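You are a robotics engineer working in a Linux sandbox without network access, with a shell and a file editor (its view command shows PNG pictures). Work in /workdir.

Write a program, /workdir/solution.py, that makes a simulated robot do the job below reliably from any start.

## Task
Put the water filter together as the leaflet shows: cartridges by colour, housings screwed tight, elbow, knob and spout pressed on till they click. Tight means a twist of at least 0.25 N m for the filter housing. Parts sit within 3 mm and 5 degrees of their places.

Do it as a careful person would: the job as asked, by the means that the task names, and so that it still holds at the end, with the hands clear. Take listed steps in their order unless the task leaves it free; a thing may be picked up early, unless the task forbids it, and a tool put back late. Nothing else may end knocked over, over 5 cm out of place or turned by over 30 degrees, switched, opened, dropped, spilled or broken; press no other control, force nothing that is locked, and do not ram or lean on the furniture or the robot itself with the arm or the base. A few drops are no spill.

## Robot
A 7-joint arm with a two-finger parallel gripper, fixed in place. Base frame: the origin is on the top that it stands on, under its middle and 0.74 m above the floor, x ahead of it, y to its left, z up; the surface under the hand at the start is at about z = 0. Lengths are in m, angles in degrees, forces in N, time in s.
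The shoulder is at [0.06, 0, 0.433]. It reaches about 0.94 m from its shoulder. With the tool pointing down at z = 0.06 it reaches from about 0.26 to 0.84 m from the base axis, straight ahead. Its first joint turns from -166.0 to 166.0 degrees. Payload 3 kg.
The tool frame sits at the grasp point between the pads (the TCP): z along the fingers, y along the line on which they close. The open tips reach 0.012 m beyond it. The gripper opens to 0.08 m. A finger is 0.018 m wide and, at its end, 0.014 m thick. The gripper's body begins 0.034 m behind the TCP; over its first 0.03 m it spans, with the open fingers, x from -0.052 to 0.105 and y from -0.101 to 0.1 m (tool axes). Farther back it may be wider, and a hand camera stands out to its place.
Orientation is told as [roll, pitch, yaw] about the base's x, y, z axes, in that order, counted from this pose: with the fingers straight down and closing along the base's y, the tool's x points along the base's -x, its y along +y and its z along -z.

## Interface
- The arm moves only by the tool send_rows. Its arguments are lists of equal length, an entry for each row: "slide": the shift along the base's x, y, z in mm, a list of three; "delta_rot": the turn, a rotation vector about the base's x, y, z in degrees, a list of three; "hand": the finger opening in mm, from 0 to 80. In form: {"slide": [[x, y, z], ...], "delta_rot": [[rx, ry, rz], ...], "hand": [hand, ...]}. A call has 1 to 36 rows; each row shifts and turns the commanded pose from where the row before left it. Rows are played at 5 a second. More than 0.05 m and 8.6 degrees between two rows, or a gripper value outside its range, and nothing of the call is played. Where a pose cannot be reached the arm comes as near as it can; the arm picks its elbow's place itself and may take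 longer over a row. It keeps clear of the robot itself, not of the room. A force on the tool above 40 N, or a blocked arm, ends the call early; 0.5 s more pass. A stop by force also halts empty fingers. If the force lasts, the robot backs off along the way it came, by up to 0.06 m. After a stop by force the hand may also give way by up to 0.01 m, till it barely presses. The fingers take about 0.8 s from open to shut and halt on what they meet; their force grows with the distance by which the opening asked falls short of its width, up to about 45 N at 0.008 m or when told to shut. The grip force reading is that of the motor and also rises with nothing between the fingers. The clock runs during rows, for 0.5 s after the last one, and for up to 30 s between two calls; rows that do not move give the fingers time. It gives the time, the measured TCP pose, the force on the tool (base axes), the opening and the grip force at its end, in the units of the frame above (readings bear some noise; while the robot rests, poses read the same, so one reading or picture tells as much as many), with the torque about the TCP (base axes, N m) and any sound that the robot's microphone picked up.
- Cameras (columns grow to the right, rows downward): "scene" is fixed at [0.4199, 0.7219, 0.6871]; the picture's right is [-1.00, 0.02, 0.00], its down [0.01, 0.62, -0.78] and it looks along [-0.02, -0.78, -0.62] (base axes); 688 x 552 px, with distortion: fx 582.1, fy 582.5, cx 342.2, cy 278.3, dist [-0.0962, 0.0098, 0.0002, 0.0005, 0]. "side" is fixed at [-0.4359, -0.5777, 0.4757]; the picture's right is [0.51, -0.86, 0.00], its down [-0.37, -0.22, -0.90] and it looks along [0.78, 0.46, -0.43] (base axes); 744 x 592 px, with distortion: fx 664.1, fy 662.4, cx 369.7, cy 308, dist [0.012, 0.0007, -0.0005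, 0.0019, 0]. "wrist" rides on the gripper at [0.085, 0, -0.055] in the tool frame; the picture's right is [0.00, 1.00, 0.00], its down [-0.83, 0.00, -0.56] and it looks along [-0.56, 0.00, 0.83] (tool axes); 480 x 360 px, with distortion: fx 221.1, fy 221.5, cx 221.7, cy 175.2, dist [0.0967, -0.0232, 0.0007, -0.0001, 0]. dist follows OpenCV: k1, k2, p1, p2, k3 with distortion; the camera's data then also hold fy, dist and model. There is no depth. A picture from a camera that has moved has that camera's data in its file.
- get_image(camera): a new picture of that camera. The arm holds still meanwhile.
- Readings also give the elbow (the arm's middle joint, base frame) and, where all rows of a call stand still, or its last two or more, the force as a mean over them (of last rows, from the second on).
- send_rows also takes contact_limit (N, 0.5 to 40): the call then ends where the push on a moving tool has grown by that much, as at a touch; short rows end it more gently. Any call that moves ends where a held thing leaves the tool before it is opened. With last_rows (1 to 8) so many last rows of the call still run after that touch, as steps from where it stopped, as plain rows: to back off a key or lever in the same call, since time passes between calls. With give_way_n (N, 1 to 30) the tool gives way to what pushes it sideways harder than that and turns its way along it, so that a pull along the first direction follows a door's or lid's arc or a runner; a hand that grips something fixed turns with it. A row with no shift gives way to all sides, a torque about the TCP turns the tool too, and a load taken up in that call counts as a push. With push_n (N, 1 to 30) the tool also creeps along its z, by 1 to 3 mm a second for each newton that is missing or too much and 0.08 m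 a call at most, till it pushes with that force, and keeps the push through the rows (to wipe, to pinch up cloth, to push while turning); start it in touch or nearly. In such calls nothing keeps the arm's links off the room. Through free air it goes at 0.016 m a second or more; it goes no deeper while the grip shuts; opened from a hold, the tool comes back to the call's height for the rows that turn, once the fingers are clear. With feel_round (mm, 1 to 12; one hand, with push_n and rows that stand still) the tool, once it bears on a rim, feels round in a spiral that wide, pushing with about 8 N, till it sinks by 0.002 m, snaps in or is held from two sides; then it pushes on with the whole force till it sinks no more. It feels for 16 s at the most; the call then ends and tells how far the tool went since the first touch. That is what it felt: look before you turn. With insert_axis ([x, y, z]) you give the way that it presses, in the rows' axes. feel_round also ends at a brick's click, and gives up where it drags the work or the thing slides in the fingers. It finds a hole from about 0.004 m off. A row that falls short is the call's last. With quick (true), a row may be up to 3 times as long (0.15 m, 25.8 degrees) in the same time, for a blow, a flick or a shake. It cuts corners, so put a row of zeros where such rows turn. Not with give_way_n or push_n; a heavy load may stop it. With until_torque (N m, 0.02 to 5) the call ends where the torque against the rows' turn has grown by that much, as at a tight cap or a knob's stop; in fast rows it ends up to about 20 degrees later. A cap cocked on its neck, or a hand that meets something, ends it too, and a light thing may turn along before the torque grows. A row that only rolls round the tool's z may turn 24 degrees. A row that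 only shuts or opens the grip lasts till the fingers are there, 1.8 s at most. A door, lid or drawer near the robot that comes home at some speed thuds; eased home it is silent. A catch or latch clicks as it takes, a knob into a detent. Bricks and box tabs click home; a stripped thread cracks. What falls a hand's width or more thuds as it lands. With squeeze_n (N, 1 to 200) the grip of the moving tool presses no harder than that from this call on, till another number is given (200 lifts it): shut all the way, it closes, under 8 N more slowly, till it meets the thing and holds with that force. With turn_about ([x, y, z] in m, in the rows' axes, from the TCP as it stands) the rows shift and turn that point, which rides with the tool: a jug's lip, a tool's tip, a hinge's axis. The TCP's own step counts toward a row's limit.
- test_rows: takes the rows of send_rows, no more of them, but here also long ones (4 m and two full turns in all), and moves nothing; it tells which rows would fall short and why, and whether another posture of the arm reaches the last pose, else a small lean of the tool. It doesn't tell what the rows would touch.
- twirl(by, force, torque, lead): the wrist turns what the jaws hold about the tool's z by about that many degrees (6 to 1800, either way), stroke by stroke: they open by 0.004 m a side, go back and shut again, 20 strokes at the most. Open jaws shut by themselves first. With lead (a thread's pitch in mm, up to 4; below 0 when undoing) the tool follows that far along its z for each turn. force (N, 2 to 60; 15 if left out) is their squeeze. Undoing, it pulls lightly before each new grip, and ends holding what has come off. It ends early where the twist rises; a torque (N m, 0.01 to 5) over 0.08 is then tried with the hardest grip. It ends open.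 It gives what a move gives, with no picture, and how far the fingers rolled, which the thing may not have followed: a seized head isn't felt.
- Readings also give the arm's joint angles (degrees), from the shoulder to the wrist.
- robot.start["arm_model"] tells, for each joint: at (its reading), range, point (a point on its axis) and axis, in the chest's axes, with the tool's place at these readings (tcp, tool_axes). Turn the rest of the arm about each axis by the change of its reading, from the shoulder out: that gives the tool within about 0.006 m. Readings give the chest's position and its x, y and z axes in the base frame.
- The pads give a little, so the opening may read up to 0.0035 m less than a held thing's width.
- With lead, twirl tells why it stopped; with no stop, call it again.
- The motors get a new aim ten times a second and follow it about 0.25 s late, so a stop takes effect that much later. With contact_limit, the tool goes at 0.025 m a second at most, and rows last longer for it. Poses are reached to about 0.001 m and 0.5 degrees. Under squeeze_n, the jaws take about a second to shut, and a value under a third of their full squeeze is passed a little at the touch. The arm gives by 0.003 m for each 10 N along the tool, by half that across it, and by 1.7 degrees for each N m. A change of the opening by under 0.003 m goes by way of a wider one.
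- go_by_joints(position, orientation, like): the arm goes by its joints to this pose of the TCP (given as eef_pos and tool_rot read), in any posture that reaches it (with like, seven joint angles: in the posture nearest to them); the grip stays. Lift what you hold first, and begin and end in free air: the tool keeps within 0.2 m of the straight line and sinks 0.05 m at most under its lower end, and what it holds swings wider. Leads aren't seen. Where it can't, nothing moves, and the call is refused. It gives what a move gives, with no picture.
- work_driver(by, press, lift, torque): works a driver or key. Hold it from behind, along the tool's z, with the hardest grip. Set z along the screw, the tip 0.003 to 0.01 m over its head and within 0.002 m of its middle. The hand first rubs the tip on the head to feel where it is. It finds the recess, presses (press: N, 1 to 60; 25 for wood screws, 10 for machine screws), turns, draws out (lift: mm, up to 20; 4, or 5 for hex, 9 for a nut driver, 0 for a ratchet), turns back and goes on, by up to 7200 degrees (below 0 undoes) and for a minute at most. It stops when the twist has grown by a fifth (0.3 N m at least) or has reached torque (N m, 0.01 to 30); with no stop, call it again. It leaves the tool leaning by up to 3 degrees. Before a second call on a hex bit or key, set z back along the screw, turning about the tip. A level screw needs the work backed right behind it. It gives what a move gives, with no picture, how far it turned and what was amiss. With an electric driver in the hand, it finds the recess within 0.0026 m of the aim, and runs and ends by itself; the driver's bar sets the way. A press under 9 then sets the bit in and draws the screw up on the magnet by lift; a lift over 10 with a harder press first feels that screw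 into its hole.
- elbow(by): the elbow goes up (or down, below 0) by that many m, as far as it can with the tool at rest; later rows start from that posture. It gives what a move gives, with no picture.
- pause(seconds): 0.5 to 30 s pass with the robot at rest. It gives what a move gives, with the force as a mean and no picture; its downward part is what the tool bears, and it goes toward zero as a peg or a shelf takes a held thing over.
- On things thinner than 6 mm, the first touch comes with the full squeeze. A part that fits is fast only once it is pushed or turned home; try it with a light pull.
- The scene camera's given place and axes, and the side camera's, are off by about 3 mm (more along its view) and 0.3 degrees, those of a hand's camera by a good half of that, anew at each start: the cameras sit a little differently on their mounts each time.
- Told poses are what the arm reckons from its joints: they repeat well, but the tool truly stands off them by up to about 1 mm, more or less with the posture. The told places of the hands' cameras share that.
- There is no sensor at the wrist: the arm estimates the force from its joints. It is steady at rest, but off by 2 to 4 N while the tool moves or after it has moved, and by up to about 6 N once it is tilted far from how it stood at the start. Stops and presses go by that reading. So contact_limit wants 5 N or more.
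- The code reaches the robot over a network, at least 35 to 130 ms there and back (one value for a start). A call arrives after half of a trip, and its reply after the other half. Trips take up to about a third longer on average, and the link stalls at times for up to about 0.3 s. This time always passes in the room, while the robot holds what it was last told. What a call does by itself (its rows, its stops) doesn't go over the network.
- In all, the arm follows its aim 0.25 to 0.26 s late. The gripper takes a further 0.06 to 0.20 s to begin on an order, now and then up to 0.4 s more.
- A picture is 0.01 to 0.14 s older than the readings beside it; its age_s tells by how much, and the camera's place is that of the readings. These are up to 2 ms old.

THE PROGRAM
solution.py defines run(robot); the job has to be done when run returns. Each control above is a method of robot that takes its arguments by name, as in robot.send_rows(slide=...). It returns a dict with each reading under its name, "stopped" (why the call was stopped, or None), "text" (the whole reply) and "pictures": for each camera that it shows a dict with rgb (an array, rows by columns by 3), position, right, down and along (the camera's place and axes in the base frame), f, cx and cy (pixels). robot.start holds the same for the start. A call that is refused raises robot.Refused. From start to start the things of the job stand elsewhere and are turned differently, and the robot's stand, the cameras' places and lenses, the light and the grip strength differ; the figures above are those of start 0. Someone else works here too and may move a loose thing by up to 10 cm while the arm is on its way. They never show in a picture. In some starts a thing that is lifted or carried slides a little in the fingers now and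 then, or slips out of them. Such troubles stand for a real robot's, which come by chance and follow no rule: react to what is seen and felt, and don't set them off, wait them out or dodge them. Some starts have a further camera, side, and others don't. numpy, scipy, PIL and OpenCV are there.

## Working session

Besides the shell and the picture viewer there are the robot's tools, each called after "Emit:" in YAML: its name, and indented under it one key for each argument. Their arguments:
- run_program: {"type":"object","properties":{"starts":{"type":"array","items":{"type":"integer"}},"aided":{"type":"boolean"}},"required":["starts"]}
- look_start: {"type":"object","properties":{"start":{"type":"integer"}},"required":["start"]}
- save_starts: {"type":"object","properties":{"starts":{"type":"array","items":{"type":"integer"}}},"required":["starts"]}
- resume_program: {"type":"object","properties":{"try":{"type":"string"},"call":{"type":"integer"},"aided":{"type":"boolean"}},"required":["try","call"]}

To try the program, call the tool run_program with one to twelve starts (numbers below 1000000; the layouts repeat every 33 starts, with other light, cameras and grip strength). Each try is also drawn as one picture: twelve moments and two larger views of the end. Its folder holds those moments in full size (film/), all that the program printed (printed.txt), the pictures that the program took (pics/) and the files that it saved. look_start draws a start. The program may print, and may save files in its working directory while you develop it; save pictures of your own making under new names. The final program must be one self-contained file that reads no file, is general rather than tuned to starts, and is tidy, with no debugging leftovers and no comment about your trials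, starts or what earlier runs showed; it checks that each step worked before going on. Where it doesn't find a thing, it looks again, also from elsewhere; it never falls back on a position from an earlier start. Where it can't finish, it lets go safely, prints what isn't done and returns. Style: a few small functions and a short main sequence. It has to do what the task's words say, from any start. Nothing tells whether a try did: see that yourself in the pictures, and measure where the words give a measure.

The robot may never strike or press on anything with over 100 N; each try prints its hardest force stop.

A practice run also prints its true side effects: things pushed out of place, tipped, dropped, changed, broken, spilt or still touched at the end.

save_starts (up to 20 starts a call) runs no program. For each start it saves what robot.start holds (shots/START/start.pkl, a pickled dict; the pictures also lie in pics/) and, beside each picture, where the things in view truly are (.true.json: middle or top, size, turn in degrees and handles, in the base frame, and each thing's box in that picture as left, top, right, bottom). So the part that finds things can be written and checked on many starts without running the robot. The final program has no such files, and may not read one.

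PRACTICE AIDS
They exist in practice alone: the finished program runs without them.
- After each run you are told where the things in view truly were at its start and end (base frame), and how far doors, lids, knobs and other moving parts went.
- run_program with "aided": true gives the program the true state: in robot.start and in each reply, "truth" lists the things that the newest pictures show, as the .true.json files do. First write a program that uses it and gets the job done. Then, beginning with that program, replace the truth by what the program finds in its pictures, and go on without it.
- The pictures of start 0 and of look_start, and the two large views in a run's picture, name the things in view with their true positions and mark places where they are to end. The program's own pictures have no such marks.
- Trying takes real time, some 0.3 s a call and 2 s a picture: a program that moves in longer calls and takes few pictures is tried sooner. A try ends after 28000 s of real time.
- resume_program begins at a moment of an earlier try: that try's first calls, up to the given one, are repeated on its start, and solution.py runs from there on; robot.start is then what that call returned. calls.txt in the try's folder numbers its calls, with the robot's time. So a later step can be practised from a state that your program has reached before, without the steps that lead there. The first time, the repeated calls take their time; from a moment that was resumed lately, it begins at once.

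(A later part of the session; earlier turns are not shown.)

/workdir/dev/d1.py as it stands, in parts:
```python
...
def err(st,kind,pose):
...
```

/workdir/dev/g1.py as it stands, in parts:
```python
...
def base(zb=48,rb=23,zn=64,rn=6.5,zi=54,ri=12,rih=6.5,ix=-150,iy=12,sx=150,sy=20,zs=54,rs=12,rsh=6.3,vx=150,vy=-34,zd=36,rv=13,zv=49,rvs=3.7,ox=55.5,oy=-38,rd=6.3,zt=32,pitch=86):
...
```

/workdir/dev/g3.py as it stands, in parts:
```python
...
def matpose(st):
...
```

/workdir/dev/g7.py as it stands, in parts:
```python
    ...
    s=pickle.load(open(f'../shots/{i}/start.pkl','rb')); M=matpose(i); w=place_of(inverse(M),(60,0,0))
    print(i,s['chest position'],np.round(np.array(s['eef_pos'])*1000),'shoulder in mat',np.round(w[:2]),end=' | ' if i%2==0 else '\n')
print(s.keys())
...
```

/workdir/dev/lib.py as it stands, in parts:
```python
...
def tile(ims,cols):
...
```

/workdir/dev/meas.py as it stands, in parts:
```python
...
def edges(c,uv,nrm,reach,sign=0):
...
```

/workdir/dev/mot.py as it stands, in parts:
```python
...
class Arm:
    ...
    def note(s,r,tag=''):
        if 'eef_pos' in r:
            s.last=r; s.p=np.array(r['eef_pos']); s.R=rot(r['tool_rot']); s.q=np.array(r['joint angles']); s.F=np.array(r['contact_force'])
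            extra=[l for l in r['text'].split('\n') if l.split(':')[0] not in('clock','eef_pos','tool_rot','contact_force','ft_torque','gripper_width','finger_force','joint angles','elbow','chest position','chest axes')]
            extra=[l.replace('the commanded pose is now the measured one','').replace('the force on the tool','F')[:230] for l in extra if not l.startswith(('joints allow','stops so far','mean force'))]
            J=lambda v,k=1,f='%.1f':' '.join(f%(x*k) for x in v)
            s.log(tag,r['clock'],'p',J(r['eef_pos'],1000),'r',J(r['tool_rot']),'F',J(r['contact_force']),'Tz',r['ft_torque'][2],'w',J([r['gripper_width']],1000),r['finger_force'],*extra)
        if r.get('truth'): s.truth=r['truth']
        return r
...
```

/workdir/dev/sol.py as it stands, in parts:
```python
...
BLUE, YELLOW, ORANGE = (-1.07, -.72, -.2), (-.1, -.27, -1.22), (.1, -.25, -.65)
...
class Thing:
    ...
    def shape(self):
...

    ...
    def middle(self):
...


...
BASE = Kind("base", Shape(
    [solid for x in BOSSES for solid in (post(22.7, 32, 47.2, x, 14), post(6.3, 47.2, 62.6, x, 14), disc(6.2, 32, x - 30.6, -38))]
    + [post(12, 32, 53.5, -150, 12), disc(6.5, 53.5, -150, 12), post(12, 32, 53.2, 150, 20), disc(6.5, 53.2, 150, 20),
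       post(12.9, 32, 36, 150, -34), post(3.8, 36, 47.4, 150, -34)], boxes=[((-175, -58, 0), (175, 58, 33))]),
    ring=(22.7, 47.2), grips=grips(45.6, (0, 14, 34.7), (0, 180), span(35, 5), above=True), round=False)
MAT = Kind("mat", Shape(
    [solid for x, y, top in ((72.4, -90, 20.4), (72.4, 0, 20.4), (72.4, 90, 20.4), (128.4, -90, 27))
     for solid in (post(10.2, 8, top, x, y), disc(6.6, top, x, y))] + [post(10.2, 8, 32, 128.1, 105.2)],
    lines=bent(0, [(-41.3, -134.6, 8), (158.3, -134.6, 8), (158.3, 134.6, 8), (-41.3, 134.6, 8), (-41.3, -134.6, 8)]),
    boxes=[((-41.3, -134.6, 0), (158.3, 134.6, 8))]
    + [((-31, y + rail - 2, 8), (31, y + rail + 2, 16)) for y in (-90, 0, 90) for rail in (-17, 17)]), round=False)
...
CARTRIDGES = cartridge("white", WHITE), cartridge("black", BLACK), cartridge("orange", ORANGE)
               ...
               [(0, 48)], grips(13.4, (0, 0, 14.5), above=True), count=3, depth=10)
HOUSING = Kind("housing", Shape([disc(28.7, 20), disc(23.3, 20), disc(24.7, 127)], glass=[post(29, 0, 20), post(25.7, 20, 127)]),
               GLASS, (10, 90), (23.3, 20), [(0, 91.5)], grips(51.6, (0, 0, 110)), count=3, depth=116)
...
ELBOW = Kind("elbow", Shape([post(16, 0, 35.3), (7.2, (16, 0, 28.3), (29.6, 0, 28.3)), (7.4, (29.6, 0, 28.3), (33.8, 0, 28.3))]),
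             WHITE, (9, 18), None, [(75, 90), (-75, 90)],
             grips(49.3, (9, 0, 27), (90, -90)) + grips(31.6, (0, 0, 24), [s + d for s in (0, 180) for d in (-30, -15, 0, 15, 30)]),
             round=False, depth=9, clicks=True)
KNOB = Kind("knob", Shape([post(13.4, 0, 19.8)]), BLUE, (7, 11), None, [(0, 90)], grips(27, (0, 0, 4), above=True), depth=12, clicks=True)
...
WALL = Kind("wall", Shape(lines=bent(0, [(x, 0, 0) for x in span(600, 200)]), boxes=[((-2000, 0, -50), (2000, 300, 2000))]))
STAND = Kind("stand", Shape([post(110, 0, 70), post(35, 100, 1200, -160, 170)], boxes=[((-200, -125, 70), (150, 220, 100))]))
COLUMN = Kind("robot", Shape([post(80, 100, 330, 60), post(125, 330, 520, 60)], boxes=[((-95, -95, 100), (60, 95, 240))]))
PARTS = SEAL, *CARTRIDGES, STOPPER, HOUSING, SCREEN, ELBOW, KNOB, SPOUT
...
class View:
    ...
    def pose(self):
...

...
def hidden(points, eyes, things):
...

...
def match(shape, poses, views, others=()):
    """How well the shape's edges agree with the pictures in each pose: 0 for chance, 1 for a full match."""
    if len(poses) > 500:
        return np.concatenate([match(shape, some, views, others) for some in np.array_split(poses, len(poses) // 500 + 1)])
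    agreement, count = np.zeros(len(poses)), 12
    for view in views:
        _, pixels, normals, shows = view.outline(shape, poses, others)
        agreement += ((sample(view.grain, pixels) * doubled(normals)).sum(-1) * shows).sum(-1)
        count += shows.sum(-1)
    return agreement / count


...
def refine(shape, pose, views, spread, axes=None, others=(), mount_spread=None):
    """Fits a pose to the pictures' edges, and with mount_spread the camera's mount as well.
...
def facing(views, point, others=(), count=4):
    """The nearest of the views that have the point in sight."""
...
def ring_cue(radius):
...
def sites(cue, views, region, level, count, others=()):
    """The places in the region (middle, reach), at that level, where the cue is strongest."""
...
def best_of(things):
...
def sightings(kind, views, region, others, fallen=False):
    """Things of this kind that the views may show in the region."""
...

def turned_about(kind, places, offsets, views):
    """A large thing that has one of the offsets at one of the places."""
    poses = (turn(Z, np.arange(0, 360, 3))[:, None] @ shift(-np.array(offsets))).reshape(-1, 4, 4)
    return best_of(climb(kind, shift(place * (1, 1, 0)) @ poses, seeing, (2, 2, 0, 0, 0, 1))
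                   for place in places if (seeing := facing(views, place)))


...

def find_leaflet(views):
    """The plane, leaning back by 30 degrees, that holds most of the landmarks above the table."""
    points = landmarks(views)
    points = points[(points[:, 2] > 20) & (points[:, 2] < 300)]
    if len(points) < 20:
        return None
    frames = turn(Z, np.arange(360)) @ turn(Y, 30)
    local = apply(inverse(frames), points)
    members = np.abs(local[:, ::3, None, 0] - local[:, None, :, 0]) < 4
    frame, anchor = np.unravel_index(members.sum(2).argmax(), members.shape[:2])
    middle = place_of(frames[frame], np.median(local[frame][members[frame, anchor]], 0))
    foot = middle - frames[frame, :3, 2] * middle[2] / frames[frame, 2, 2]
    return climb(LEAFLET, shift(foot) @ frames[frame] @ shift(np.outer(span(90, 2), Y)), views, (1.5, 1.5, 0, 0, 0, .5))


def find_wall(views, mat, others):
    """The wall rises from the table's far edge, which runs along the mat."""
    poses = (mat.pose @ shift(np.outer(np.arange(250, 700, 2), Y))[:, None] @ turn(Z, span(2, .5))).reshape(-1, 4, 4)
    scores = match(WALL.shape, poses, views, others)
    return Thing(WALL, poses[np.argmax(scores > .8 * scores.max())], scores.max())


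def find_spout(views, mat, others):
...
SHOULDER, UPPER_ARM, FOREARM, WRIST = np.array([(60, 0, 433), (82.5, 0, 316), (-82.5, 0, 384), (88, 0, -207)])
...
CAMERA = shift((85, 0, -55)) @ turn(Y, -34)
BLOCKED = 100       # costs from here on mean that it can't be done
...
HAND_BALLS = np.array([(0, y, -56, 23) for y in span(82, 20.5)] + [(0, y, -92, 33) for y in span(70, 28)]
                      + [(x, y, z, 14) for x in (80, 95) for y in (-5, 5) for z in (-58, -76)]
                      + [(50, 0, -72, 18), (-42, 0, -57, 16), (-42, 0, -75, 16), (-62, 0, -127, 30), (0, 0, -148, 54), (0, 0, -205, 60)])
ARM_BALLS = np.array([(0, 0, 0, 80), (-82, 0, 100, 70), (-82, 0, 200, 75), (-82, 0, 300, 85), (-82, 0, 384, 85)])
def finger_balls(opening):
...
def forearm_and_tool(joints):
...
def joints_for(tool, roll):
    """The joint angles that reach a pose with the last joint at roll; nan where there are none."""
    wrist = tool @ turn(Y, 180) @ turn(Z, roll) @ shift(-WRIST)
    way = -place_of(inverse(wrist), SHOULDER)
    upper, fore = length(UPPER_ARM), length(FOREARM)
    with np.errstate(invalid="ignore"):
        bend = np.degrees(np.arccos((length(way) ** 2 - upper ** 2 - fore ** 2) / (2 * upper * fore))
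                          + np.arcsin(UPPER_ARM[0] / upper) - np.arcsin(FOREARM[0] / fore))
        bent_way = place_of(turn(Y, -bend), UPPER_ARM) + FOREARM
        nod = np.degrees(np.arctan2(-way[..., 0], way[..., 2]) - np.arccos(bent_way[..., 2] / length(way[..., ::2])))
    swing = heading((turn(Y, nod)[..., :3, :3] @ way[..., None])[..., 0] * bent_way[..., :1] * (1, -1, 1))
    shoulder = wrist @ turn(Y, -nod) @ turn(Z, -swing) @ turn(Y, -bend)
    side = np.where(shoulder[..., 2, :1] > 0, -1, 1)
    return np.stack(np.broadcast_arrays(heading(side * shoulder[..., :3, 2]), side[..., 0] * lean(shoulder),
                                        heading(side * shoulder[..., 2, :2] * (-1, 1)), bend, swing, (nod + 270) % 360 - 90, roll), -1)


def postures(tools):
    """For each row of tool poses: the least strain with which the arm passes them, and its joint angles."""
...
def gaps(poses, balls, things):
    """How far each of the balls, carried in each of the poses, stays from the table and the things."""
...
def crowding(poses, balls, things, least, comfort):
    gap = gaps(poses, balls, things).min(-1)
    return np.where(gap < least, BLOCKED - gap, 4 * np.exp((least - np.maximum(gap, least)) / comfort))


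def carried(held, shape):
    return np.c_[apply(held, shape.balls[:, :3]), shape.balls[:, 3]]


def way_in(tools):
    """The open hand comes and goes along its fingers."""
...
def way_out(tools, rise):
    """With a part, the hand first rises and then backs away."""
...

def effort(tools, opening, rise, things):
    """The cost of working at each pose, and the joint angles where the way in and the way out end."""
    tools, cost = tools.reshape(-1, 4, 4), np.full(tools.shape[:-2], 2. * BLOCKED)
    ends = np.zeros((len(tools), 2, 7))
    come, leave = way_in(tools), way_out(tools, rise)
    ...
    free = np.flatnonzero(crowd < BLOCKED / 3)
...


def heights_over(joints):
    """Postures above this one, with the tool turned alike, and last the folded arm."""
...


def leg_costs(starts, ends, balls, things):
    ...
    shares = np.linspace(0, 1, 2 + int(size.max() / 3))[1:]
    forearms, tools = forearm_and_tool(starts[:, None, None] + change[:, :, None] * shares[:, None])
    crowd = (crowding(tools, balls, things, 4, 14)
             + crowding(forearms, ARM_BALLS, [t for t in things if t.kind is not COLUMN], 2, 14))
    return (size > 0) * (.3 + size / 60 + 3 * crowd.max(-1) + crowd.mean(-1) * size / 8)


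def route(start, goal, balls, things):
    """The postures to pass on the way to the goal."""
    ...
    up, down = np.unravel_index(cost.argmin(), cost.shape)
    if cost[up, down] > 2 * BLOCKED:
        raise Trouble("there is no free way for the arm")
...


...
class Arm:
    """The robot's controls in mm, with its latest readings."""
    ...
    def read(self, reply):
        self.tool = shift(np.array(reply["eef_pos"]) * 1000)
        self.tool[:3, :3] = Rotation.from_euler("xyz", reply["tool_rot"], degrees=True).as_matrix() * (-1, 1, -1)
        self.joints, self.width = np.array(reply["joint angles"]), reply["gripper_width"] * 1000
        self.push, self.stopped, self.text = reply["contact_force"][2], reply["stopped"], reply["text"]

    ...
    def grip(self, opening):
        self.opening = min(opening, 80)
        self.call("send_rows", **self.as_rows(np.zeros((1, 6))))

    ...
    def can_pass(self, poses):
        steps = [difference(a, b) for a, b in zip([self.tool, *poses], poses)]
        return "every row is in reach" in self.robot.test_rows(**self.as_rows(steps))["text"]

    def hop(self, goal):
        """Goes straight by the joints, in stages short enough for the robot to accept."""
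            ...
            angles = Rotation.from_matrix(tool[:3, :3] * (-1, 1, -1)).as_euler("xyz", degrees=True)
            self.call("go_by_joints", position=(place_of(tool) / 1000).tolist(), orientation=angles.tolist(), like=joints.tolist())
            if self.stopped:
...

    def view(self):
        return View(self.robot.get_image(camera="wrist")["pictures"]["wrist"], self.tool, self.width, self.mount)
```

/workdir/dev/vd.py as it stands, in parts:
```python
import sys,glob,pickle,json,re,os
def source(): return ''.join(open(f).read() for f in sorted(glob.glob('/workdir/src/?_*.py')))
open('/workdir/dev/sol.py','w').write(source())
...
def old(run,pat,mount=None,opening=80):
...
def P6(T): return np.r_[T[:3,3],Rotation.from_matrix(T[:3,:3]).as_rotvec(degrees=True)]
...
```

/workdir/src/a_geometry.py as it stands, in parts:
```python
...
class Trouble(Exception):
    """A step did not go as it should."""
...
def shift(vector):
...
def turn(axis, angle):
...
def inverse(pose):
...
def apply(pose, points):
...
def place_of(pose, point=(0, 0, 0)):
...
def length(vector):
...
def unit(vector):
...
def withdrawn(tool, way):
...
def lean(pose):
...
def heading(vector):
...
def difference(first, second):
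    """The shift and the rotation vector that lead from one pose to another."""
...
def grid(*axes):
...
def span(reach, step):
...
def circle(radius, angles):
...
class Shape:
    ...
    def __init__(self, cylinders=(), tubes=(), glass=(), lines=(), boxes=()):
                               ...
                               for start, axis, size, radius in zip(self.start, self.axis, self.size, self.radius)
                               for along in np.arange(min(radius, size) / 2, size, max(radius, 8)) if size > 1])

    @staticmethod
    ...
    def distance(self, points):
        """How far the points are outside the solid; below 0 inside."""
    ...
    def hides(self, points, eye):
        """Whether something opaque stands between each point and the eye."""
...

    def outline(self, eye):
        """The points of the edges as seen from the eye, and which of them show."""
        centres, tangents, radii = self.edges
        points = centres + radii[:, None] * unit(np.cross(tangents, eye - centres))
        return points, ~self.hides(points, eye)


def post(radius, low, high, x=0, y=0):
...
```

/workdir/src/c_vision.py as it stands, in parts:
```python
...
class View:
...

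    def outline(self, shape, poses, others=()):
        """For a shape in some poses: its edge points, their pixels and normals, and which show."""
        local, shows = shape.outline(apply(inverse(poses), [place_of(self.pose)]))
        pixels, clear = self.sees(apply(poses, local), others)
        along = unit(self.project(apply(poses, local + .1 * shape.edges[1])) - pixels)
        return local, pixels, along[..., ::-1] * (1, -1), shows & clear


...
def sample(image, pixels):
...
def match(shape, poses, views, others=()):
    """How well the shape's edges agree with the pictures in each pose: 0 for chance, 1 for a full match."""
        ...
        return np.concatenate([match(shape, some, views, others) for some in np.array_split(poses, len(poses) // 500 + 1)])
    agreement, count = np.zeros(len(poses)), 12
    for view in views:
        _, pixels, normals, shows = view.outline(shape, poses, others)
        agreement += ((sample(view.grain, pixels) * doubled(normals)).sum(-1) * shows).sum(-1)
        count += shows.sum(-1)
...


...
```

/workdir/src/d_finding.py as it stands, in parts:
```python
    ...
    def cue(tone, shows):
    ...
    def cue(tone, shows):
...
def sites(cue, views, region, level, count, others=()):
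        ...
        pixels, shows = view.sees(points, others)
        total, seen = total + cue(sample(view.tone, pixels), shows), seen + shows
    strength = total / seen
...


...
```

```bash
cd /workdir && python3 - <<'E'
s=open('src/a_geometry.py').read()
s=s.replace('''max(radius, 8)) if size > 1])
''','''max(radius, 8)) if size > 1]).reshape(-1, 4)
        self.balls[:, 2] = self.balls[:, 2:].max(1)
''')
open('src/a_geometry.py','w').write(s)
s=open('src/b_parts.py').read()
s=s.replace("glass=[post(29, 0, 20), post(25.7, 20, 127)]","tubes=[post(29, 0, 20)], glass=[post(25.7, 20, 127)]")
s=s.replace("round=False, depth=9, clicks=True","round=False, depth=21, clicks=True")
open('src/b_parts.py','w').write(s)
s=open('src/e_reach.py').read()
a=s.index('def effort'); b=s.index('def heights_over')
s=s[:a]+'''def effort(tools, opening, things, rise=0, load=np.zeros((0, 4)), held=np.eye(4)):
    """The cost of working at each tool pose, and the joint angles where the way in and the way out end.

    The load is the balls of a part, and held its pose in the hand.
    """
    cost, ends = np.full(len(tools), 1. * BLOCKED), np.zeros((len(tools), 2, 7))
    come, leave = way_in(tools), way_out(tools, rise)
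    crowd = (crowding(come, finger_balls(opening), things, .3, 2).max(1)
             + crowding(np.concatenate([come, leave], 1), HAND_BALLS, things, 3, 8).max(1))
    free = crowd < BLOCKED
    if free.any():
        crowd += crowding(leave[:, 2:] @ held[..., None, :, :], load, things, 2, 5).max(1)
        strain, joints = postures(np.stack([come[:, -1], leave[:, -1], tools], 1)[free])
        cost[free] = crowd[free] + strain + arm_crowding(np.nan_to_num(joints), things).max(1) + ((180 - lean(tools[free])) / 45) ** 2
        ends[free] = joints[:, :2]
    return cost, ends


'''+s[b:]
s=s.replace('''    gap = gaps(poses, balls, things).min(-1)
    return np.where(gap < least, BLOCKED - gap, 4 * np.exp((least - np.maximum(gap, least)) / comfort))


def carried(held, shape):
    return np.c_[apply(held, shape.balls[:, :3]), shape.balls[:, 3]]
''','''    gap = gaps(poses, balls, things).min(-1, initial=1e3)
    return np.where(gap < least, BLOCKED + least - gap, 4 * np.exp((least - np.maximum(gap, least)) / comfort))


def arm_crowding(joints, things):
    return crowding(forearm_and_tool(joints)[0], ARM_BALLS, [thing for thing in things if thing.kind is not COLUMN], 2, 14)
''')
s=s.replace('''    forearms, tools = forearm_and_tool(starts[:, None, None] + change[:, :, None] * shares[:, None])
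    crowd = (crowding(tools, balls, things, 4, 14)
             + crowding(forearms, ARM_BALLS, [t for t in things if t.kind is not COLUMN], 2, 14))
''','''    joints = starts[:, None, None] + change[:, :, None] * shares[:, None]
    crowd = crowding(forearm_and_tool(joints)[1], balls, things, 2, 14) + arm_crowding(joints, things)
''')
s=s.replace("if cost[up, down] > 2 * BLOCKED:","if cost[up, down] > 3 * BLOCKED:")
open('src/e_reach.py','w').write(s)
E
cat > src/g_cell.py <<'E'


class Cell:
    """What stands where, and the arm's moves and looks among it."""

    def __init__(self, robot):
        self.arm = Arm(robot)
        self.room = [Thing(STAND, np.eye(4)), Thing(COLUMN, np.eye(4))]
        self.base = self.mat = self.held = None     # the held thing's pose is told in the tool's frame
        self.loose, self.fitted = [], []            # the fitted things' poses are told in the base's frame
        self.balked = []                            # tool poses that the arm would not take

    def things(self, *but):
        fitted = [Thing(thing.kind, self.base.pose @ thing.pose) for thing in self.fitted]
        return [thing for thing in (*self.room, self.mat, self.base, *self.loose, *fitted) if thing and thing not in but]

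    def load(self):
        """The balls of the held thing in the tool's frame."""
        if not self.held:
            return np.zeros((0, 4))
        return np.c_[apply(self.held.pose, self.held.shape.balls[:, :3]), self.held.shape.balls[:, 3]]

    def travel(self, goal):
        balls = np.vstack([finger_balls(self.arm.width), HAND_BALLS, self.load()])
        for joints in route(self.arm.joints, goal, balls, self.things()):
            self.arm.hop(joints)

    def look_at(self, point, distance, earlier=()):
        """A view of the point from about that far, from another side than the earlier views."""
        yaw, slant, far = grid(np.arange(0, 360, 20), (-10, 12, 25, 38, 52), np.array([1, 1.3, 1.7]) * distance).T
        cameras = shift(point) @ turn(Z, yaw) @ withdrawn(turn(Y, 180 - slant), far)
        tools, eyes = cameras @ inverse(CAMERA), place_of(cameras)
        things = self.things()
        cost, joints = postures(tools[:, None])
        cost += (crowding(tools, np.vstack([finger_balls(80), HAND_BALLS]), things, 20, 15) + arm_crowding(np.nan_to_num(joints[:, 0]), things)
                 + np.nan_to_num(np.abs(joints[:, 0] - self.arm.joints).max(1)) / 70 + 6 * far / distance + ((slant - 25) / 25) ** 2)
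        blockers = [thing for thing in things if thing.shape.distance(apply(inverse(thing.pose), [point]))[0] > 3]
        for spot in point + circle(12, (0, 120, 240)) + 5 * Z:
            cost += 4 * hidden(np.tile(spot, (len(eyes), 1)), eyes, blockers)
        for view in earlier:
            cost += 8 * np.exp(-(length(unit(eyes - point) - unit(place_of(view.pose) - point)) / .45) ** 2)
        if cost.min() > BLOCKED:
            raise Trouble("there is no place to look from")
        self.arm.grip(80)
        self.travel(joints[cost.argmin(), 0])
        return self.arm.view()

    def inspect(self, points, distance=210):
        views = []
        for point in points:
            views.append(self.look_at(point, distance, views))
        return views
E
cat > src/h_survey.py <<'E'


# --------------------------------------------------------------- surveying

EVERYWHERE = np.array([250., 0, 0]), 700


def sweep(cell):
    """Views from high above all round the robot: first straight down, then outward on the way back."""
    side = -1 if cell.arm.joints[0] > 0 else 1
    bearings = side * span(120, 30)
    views = []
    cell.arm.grip(80)
    for bearing, tilt in [*((bearing, 30) for bearing in bearings), *((bearing - side * 15, 2) for bearing in bearings[:0:-1])]:
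        tool = shift((60, 0, 370)) @ turn(Z, bearing) @ shift((390, 0, 0)) @ turn(Y, 180 + tilt)
        cell.travel(postures(tool[None, None])[1][0, 0])
        views.append(cell.arm.view())
    return views


def sure_of(thing, least, name):
    if not thing or thing.likeness < least:
        raise Trouble(f"the {name} was not found")
    return thing


def find_base(views, others):
    bosses = sites(ring_cue(22.7), views, EVERYWHERE, 47.2, 5, others)
    sockets = sites(ring_cue(12), views, EVERYWHERE, 53.3, 4, others)
    found = [turned_about(BASE, bosses, [(0, 14, 0)], views), turned_about(BASE, sockets, [(150, 20, 0), (-150, 12, 0)], views)]
    return sure_of(best_of(filter(None, found)), .25, "base")


def map_room(cell, views):
    """Finds the leaflet, the mat and the wall, which stay where they are."""
    leaflet = sure_of(find_leaflet(views), .2, "leaflet")
    others = [*cell.room, leaflet]
    seals = sites(ring_cue(28.5), views, EVERYWHERE, 18, 6, others)
    mat = sure_of(turned_about(MAT, seals, [(0, y, 0) for y in (-90, 0, 90)], views), .3, "mat")
    cell.room += [leaflet, sure_of(find_wall(views, mat, others), .2, "wall")]
    cell.mat = mat


def calibrate(cell, views):
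    """Finds how the camera really sits on the hand, from the base as seen from all round."""
    views = views + cell.inspect(apply(cell.base.pose, [(x, 0, 55) for x in (-110, -110, 0, 0, 120, 120)]))
    for _ in range(2):
        cell.base.pose = refine(BASE.shape, cell.base.pose, views, (3, 3, .3, 0, 0, 1), others=cell.room, mount_spread=(2, 2, 2, .2, .2, .2))
    cell.mat.pose = refine(MAT.shape, cell.mat.pose, views, (2, 2, 0, 0, 0, .5), others=cell.room)
    return views


def is_apart(thing, things):
    return gaps(thing.pose, thing.shape.balls * (1, 1, 1, 0), things).min() > -1


def wanted(cell, kind):
    return kind.count - sum(thing.kind is kind for thing in cell.fitted + cell.loose)


def find_parts(cell, views, fallen):
    """Fills the list of loose parts with the best sightings."""
    cell.loose = []
    found = [thing for kind in PARTS[:-1] if wanted(cell, kind) for thing in sightings(kind, views, EVERYWHERE, cell.room, fallen)]
    found.append(find_spout(views, cell.mat, cell.room))
    for thing in sorted(found, key=lambda thing: -thing.likeness):
        reachable = length(thing.middle[:2] - SHOULDER[:2]) < 950
        if thing.likeness > .2 and reachable and wanted(cell, thing.kind) and is_apart(thing, cell.things()):
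            cell.loose.append(thing)


def survey(cell):
    """Finds everything, looking closer at what is small or doubtful and farther round for what is missing."""
    first = not cell.mat
    views = sweep(cell)
    cell.base = find_base(views, cell.room)
    if first:
        map_room(cell, views)
    find_parts(cell, views, not first)
    if first:
        views = calibrate(cell, views)
    for again in range(3):
        aims = [thing.middle for thing in cell.loose if thing.likeness < .5 or (thing.kind.colour == BLUE and not again)]
        if any(wanted(cell, kind) for kind in PARTS):
            spots = (SHOULDER * (1, 1, 0) + circle(radius, span(120, step) + 10 * again) for radius, step in ((230, 60), (620, 30)))
            aims += [spot for spot in np.vstack(list(spots)) if gaps(shift(spot + 20 * Z), np.zeros((1, 4)), cell.room)[0] > 10]
        if not aims:
            break
        views += [cell.look_at(aim, 260, facing(views, aim, count=1)) for aim in sorted(aims, key=lambda aim: heading(aim - SHOULDER))]
        find_parts(cell, views, not first or again > 0)
        if all(thing.likeness > .4 for thing in cell.loose) and not any(wanted(cell, kind) for kind in PARTS):
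            break
E
cat > dev/rec.py <<'E'
"""dev wrapper: logs calls and saves views"""
import sys,pickle,time,traceback,types,os,copy
import numpy as np
def load(src):
    m=types.ModuleType('sol'); sys.modules['sol']=m; exec(compile(src,'sol.py','exec'),m.__dict__); return m
def J(v,f='%.1f'): return ' '.join(f%x for x in np.ravel(v))
def wrap(S,robot):
    f=open('log.txt','w'); st=types.SimpleNamespace(n=0,truth=robot.start.get('truth'),t0=time.time(),clock=0,calls=0,cell=None)
    def log(*a): print('%6.1f'%st.clock,*a,file=f,flush=True)
    def P(T): return J(T[:3,3])+' lean %.1f yaw %.1f'%(min(S.lean(T),180-S.lean(T)) if T[2,2]<-.3 else S.lean(T),S.heading(T[:3,1])-90)
    S.log=log; S.P=P
    class R:
        Refused=robot.Refused; start=robot.start
        def __getattr__(s,name):
            def call(**kw):
                st.calls+=1
                try: r=getattr(robot,name)(**kw)
                except robot.Refused as e: log('REFUSED',name,str(e)[:200]); raise
                if r.get('truth'): st.truth=r['truth']
                if name=='get_image':
                    st.n+=1; a=st.cell.arm
                    pickle.dump(dict(r['pictures']['wrist'],tool=a.tool,width=a.width,mount=a.mount.copy(),truth=r.get('truth')),open(f'w_{st.n:03d}.pkl','wb')); log(f'#{st.calls} view',st.n)
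                elif name=='test_rows':
                    if 'every row' not in r['text']: log('TEST',r['text'][:200].replace('\n','|'))
                else:
                    st.clock=r['clock']
                    ex=[l.replace('the commanded pose is now the measured one','').replace('the force on the tool','F')[:150] for l in r['text'].split('\n') if l.split(':')[0] not in('clock','eef_pos','tool_rot','contact_force','ft_torque','gripper_width','finger_force','joint angles','elbow','chest position','chest axes') and not l.startswith(('joints allow','stops so far','mean force'))]
                    what=J(np.sum(kw['slide'],0))+' n%d'%len(kw['slide']) if name=='send_rows' else 'dq %.0f'%np.abs(np.array(r['joint angles'])-kw['like']).max() if name=='go_by_joints' else str(kw)
                    log(f'#{st.calls}',name[:4],what,'| p',J(np.array(r['eef_pos'])*1000),'r',J(r['tool_rot'],'%.0f'),'F',J(r['contact_force'],'%.0f'),'w %.1f'%(r['gripper_width']*1000),*ex)
                return r
            return call
    init=S.Cell.__init__
    def init2(s,r): init(s,r); st.cell=s
    S.Cell.__init__=init2
    ti=S.Trouble.__init__
    def ti2(s,*a): log('TROUBLE',*a); Exception.__init__(s,*a)
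    S.Trouble.__init__=ti2
    def state(name):
        c=st.cell; d=lambda t:t and (t.kind.name,t.pose.copy(),t.likeness)
        pickle.dump(dict(room=[d(t) for t in c.room],base=d(c.base),mat=d(c.mat),held=d(c.held),loose=[d(t) for t in c.loose],fitted=[d(t) for t in c.fitted],mount=c.arm.mount.copy(),joints=c.arm.joints,calls=st.calls,n=st.n),open(name+'.pkl','wb'))
    def show(x):
        if isinstance(x,S.Thing): return f'<{x.kind.name} {P(x.pose)} L{x.likeness:.2f}>'
        if isinstance(x,S.Kind): return x.name
        if isinstance(x,np.ndarray): return P(x) if x.shape==(4,4) else J(x) if x.size<8 else ''
        if isinstance(x,(float,np.floating)): return '%.2f'%x
        if isinstance(x,(bool,int,str,np.bool_)): return str(x)
        if isinstance(x,tuple): return ' '.join(map(show,x))
        return ''
    def trace(name,after=None):
        if not hasattr(S,name): return
        fn=getattr(S,name)
        def g(*a,**k):
            t=time.process_time(); r=fn(*a,**k); log('>>',name,*map(show,a),'->',show(r),'(%.0fs)'%(time.process_time()-t))
            if after: after()
            return r
        setattr(S,name,g)
    def parts():
        for t in st.cell.loose: log('     ',show(t))
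    trace('find_parts',parts); trace('find_base'); trace('find_leaflet'); trace('find_wall'); trace('turned_about'); trace('calibrate',lambda:log('mount',J(S.difference(np.eye(4),st.cell.arm.mount),'%.2f')))
    trace('survey',lambda:state('survey_%d'%st.calls))
    for n in('plan_grip','plan_seat','refit','refit_held','refit_base','locate','seated_error','better_place','move_base','screw','pick','place','insert','stand_up'): trace(n)
    trace('fit',lambda:state('fit_%02d'%len(st.cell.fitted)))
    st.state=state; st.log=log
    return R(),st
E
cat > dev/mk.py <<'E'
"""builds /workdir/solution.py: mk.py [dev BODYFILE | final]"""
import sys,glob
src=''.join(open(f).read() for f in sorted(glob.glob('/workdir/src/?_*.py')))
if sys.argv[1]=='final': open('/workdir/solution.py','w').write(src)
else:
    body=open(sys.argv[2]).read() if len(sys.argv)>2 else 'S.run(R)'
    open('/workdir/solution.py','w').write(open('/workdir/dev/rec.py').read()+f'''
SRC={src!r}
def run(robot):
    S=load(SRC); R,st=wrap(S,robot)
    try: exec({body!r},dict(S.__dict__,S=S,R=R,st=st,robot=robot,pickle=pickle))
    except Exception as e: st.log(traceback.format_exc()); print('crash',repr(e)[:100])
    st.log('real time %.0f cpu %.0f'%(time.time()-st.t0,time.process_time()))
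''')
E
cat > dev/b_survey.py <<'E'
cell=Cell(R); S.survey(cell); print(len(cell.loose),'parts', '%.2f'%min(t.likeness for t in cell.loose))
E
python3 dev/mk.py dev dev/b_survey.py; cd dev; python3 - <<'E'
from vd import *
import time
for st in(0,26,29):
    V=old(f'014_start{st}','survey'); c=type('C',(),{})(); c.room=[Thing(STAND,np.eye(4)),Thing(COLUMN,np.eye(4))]; c.fitted=[]; c.loose=[]; c.things=lambda:Cell.things(c)
    t=time.time(); c.base=find_base(V,c.room); print(c.base.likeness,time.time()-t); map_room(c,V); print(time.time()-t,[(x.kind.name,round(x.likeness,2),P6(inverse(c.mat.pose)@x.pose)[[0,1,5]]) for x in c.room[2:]+[c.mat]])
    find_parts(c,V,False); print(time.time()-t,[(x.kind.name[:5],round(float(x.likeness),2)) for x in c.loose])
E
```

```text
0.5245853287352272 26.344461917877197Traceback (most recent call last):
  File "<stdin>", line 5, in <module>
  File "/workdir/dev/sol.py", line 874, in map_room
    mat = sure_of(turned_about(MAT, seals, [(0, y, 0) for y in (-90, 0, 90)], views), .3, "mat")
  File "/workdir/dev/sol.py", line 858, in sure_of
    raise Trouble(f"the {name} was not found")
sol.Trouble: the mat was not found
```

```bash
cd /workdir/dev; python3 - <<'E'
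from vd import *
import cProfile,pstats
from g3 import matpose
st=0
V=old(f'014_start{st}','survey'); room=[Thing(STAND,np.eye(4)),Thing(COLUMN,np.eye(4))]
L=find_leaflet(V); print(L.likeness,P6(inverse(matpose(st))@L.pose))
pr=cProfile.Profile(); pr.enable()
s=sites(ring_cue(28.5),V,EVERYWHERE,18,6,room+[L]); print(s); print(sites(ring_cue(28.5),V,EVERYWHERE,18,6))
print(match(MAT.shape,matpose(st)[None],V))
m=turned_about(MAT,s,[(0,y,0) for y in(-90,0,90)],V); print(m.likeness,P6(m.pose))
find_base(V,room)
pr.disable(); pstats.Stats(pr).sort_stats('tottime').print_stats(8)
E
```

```text
0.4623138553558708 [-232.81  157.49    0.    -24.37   23.01   90.94]
[[ 364. -374.    0.]
 [ 502. -242.    0.]
 [ 504. -224.    0.]
 [ 480. -250.    0.]
 [ 546. -178.    0.]
 [ 444. -288.    0.]]
[[ 202. -258.    0.]
 [ 264. -324.    0.]
 [ 140. -192.    0.]
 [  92. -142.    0.]
 [ 826.  170.    0.]
 [ 490.  136.    0.]]
[0.49]
0.1394429426264786 [ 453.32 -375.12   -0.      0.      0.     88.48]
         355227 function calls (355172 primitive calls) in 39.826 seconds

   Ordered by: internal time
   List reduced from 255 to 8 due to restriction <8>

   ncalls  tottime  percall  cumtime  percall filename:lineno(function)
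      614   15.492    0.025   25.607    0.042 /workdir/dev/sol.py:151(hides)
     8375    7.219    0.001    7.219    0.001 {method 'reduce' of 'numpy.ufunc' objects}
     1556    4.288    0.003    5.975    0.004 /workdir/dev/sol.py:324(project)
    14304    3.788    0.000    3.788    0.000 {built-in method numpy._core._multiarray_umath.c_einsum}
     3630    1.691    0.000    1.705    0.000 /workdir/dev/sol.py:50(apply)
       64    1.215    0.019    1.215    0.019 {filter2D}
    11650    0.941    0.000    4.743    0.000 /workdir/dev/sol.py:58(length)
      558    0.715    0.001   25.826    0.046 /workdir/dev/sol.py:168(outline)
```

```bash
cd /workdir && python3 - <<'E'
def sub(f,*pairs):
    s=open(f).read()
    for a,b in zip(pairs[::2],pairs[1::2]):
        assert a in s,(f,a); s=s.replace(a,b)
    open(f,'w').write(s)
open('dev/ed.py','w').write('''def sub(f,*pairs):
    import glob
    f=glob.glob('/workdir/src/'+f+'_*.py')[0] if len(f)==1 else f
    s=open(f).read()
    for a,b in zip(pairs[::2],pairs[1::2]):
        assert a in s,(f,a); s=s.replace(a,b)
    open(f,'w').write(s)
def between(f,a,b,new):
    import glob
    f=glob.glob('/workdir/src/'+f+'_*.py')[0]; s=open(f).read(); i=s.index(a); j=s.index(b,i+1) if b else len(s)
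    open(f,'w').write(s[:i]+new+s[j:])
''')
sub('src/a_geometry.py','''    def outline(self, eye):
        """The points of the edges as seen from the eye, and which of them show."""
        centres, tangents, radii = self.edges
        points = centres + radii[:, None] * unit(np.cross(tangents, eye - centres))
        return points, ~self.hides(points, eye)''','''    def outline(self, eye, every=1):
        """Points of the edges as seen from the eye, their tangents, and which of them show."""
        centres, tangents, radii = (column[::every] for column in self.edges)
        points = centres + radii[:, None] * unit(np.cross(tangents, eye - centres))
        return points, tangents, ~self.hides(points, eye)''')
sub('src/c_vision.py','def outline(self, shape, poses, others=()):','def outline(self, shape, poses, others=(), every=1):',
'local, shows = shape.outline(apply(inverse(poses), [place_of(self.pose)]))','local, tangents, shows = shape.outline(apply(inverse(poses), [place_of(self.pose)]), every)',
'.1 * shape.edges[1]','.1 * tangents',
'''    agreement, count = np.zeros(len(poses)), 12
''','''    every = 1 + 2 * (len(shape.edges[0]) // 200) if len(poses) > 100 else 1
    agreement, count = np.zeros(len(poses)), 12
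''','view.outline(shape, poses, others)\n        agreement','view.outline(shape, poses, others, every)\n        agreement')
sub('src/d_finding.py','total + cue(sample(view.tone, pixels), shows), seen','total + cue(sample(view.tone, pixels), shows) * shows, seen')
E
cd dev; cat > t1.py <<'E'
from vd import *
import time
print([(k.name,len(k.shape.edges[0])) for k in (BASE,MAT,*PARTS)])
for st in map(int,sys.argv[1:]):
    V=old(f'014_start{st}','survey'); c=type('C',(),{})(); c.room=[Thing(STAND,np.eye(4)),Thing(COLUMN,np.eye(4))]; c.fitted=[]; c.loose=[]; c.things=lambda:Cell.things(c)
    t=time.time(); c.base=find_base(V,c.room); print(c.base.likeness,time.time()-t); map_room(c,V); print(time.time()-t,[(x.kind.name,round(float(x.likeness),2),P6(inverse(c.mat.pose)@x.pose)[[0,1,5]]) for x in c.room[2:]+[c.mat]])
    find_parts(c,V,False); print(time.time()-t,[(x.kind.name[:5],round(float(x.likeness),2)) for x in c.loose])
E
python3 t1.py 0 26 > ../tmp/o1 & sleep 2; python3 t1.py 29 9; wait; cat ../tmp/o1
```

```text
[('base', 656), ('mat', 396), ('seal', 96), ('white cartridge', 128), ('black cartridge', 128), ('orange cartridge', 128), ('stopper', 142), ('housing', 151), ('screen', 146), ('elbow', 162), ('knob', 62), ('spout', 172)]
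0.5816282097106494 7.230997800827026
12.514909982681274 [('leaflet', 0.55, array([-263.18,  216.88,   93.22])), ('wall', 0.52, array([  0., 464.,   2.])), ('mat', 0.55, array([0., 0., 0.]))]
61.294463872909546 [('knob', 0.8), ('orang', 0.7), ('scree', 0.68), ('seal', 0.65), ('seal', 0.64), ('stopp', 0.64), ('stopp', 0.62), ('housi', 0.59), ('seal', 0.58), ('white', 0.55), ('stopp', 0.52), ('housi', 0.41), ('housi', 0.38), ('black', 0.2)]
0.5915993051845028 7.727287292480469
13.657767057418823 [('leaflet', 0.69, array([-181.55,  206.14,   86.89])), ('wall', 0.54, array([  0., 412.,  -2.])), ('mat', 0.53, array([0., 0., 0.]))]
60.8503360748291 [('black', 0.87), ('orang', 0.79), ('knob', 0.78), ('seal', 0.73), ('seal', 0.68), ('housi', 0.67), ('housi', 0.66), ('housi', 0.62), ('stopp', 0.62), ('seal', 0.6), ('white', 0.6), ('scree', 0.58), ('stopp', 0.58), ('stopp', 0.57), ('elbow', 0.43)]
[('base', 656), ('mat', 396), ('seal', 96), ('white cartridge', 128), ('black cartridge', 128), ('orange cartridge', 128), ('stopper', 142), ('housing', 151), ('screen', 146), ('elbow', 162), ('knob', 62), ('spout', 172)]
0.5251614968533974 7.870904922485352
14.121632814407349 [('leaflet', 0.46, array([-230.88,  160.75,   90.7 ])), ('wall', 0.62, array([ -0., 408.,   2.])), ('mat', 0.53, array([-0.,  0.,  0.]))]
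59.51861524581909 [('seal', 0.75), ('orang', 0.74), ('seal', 0.7), ('knob', 0.69), ('scree', 0.68), ('seal', 0.65), ('stopp', 0.64), ('stopp', 0.63), ('housi', 0.62), ('housi', 0.61), ('stopp', 0.59), ('white', 0.54), ('elbow', 0.47), ('housi', 0.45), ('black', 0.22)]
0.6288421580751007 7.601583957672119
12.752578735351562 [('leaflet', 0.5, array([-235.34,  192.83,   88.46])), ('wall', 0.78, array([  0. , 416. ,   0.5])), ('mat', 0.58, array([0., 0., 0.]))]
62.21034812927246 [('orang', 0.81), ('knob', 0.75), ('seal', 0.74), ('seal', 0.72), ('seal', 0.71), ('stopp', 0.65), ('stopp', 0.63), ('stopp', 0.62), ('white', 0.61), ('scree', 0.59), ('housi', 0.42), ('housi', 0.42), ('housi', 0.4)]
```

```bash
cd /workdir/dev; cat > t2.py <<'E'
from vd import *
from d1 import err
import cProfile,pstats
for st in (0,29,26):
    V=old(f'014_start{st}','survey'); c=type('C',(),{})(); c.room=[Thing(STAND,np.eye(4)),Thing(COLUMN,np.eye(4))]; c.fitted=[]; c.loose=[]; c.things=lambda:Cell.things(c)
    map_room(c,V); ys=np.arange(380,500,4); print(match(WALL.shape,c.mat.pose@shift(np.outer(ys,Y)),V,c.room[:3]))
    print('spout',find_spout(V,c.mat,c.room).likeness)
    pr=cProfile.Profile(); pr.enable()
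    for k in(CARTRIDGES[1],HOUSING,ELBOW): print(k.name,['%.2f(%.0f)'%(t.likeness,err(st,k,t.pose)[0]) for t in sightings(k,V,EVERYWHERE,c.room)])
    pr.disable()
pstats.Stats(pr).sort_stats('tottime').print_stats(6)
E
python3 t2.py | cut -c1-200
```

```text
[-0.01 -0.02 -0.04  0.    0.03  0.11  0.11  0.23  0.39  0.51  0.42  0.24  0.29  0.38  0.44  0.44  0.31  0.15  0.07  0.04  0.04  0.05  0.02  0.01 -0.   -0.01 -0.01 -0.02
 -0.02 -0.02]
spout 0.4476971360070424
black cartridge ['0.21(114)', '0.22(191)', '0.29(393)', '0.13(84)', '-0.07(1045)', '-0.02(996)']
housing ['0.62(4)', '0.45(484)', '0.44(5)', '0.36(507)', '0.61(4)', '-0.46(129)', '0.39(476)', '0.13(143)']
elbow ['0.10(582)', '0.31(459)', '0.17(386)', '0.20(313)', '0.47(1018)', '0.17(265)']
[-0.01 -0.01 -0.01  0.01 -0.03 -0.   -0.   -0.02 -0.02 -0.02 -0.02 -0.   -0.01  0.01  0.03  0.02  0.04  0.05  0.11  0.16  0.25  0.32  0.28  0.29  0.33  0.39  0.4   0.44
  0.45  0.41]
spout 0.5528044344384737
black cartridge ['0.20(251)', '0.04(284)', '0.29(314)', '0.20(546)', '-0.00(97)', '-0.03(842)']
housing ['0.59(4)', '0.41(559)', '0.38(597)', '0.36(533)', '0.13(437)', '0.17(698)', '-0.14(119)', '0.16(121)']
elbow ['0.06(153)', '0.04(216)', '0.12(176)', '0.12(225)', '0.05(125)', '-0.21(303)']
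[-0.02  0.01 -0.01  0.01  0.01  0.06  0.08  0.07  0.07  0.4   0.76  0.68  0.28  0.38  0.48  0.56  0.58  0.47  0.28  0.14  0.08  0.07  0.07  0.05  0.03  0.01  0.   -0.
 -0.01 -0.01]
spout 0.4534583007340206
black cartridge ['0.37(381)', '0.30(188)', '-0.07(290)', '0.08(266)', '-0.14(1110)', '0.13(100)']
housing ['0.40(575)', '0.42(600)', '0.42(565)', '0.34(347)', '0.39(264)', '0.29(428)', '-0.65(146)', '0.19(688)']
elbow ['0.04(241)', '0.14(258)', '0.12(216)', '0.07(196)', '0.11(208)', '0.13(314)']
         772188 function calls (772164 primitive calls) in 11.667 seconds

   Ordered by: internal time
   List reduced from 217 to 6 due to restriction <6>

   ncalls  tottime  percall  cumtime  percall filename:lineno(function)
    20381    2.795    0.000    2.795    0.000 {method 'reduce' of 'numpy.ufunc' objects}
     4071    2.683    0.001    5.717    0.001 /workdir/dev/sol.py:151(hides)
     2434    1.651    0.001    2.344    0.001 /workdir/dev/sol.py:324(project)
    24611    0.930    0.000    0.930    0.000 {built-in method numpy._core._multiarray_umath.c_einsum}
    11830    0.781    0.000    0.799    0.000 /workdir/dev/sol.py:50(apply)
       32    0.542    0.017    0.542    0.017 {filter2D}
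```

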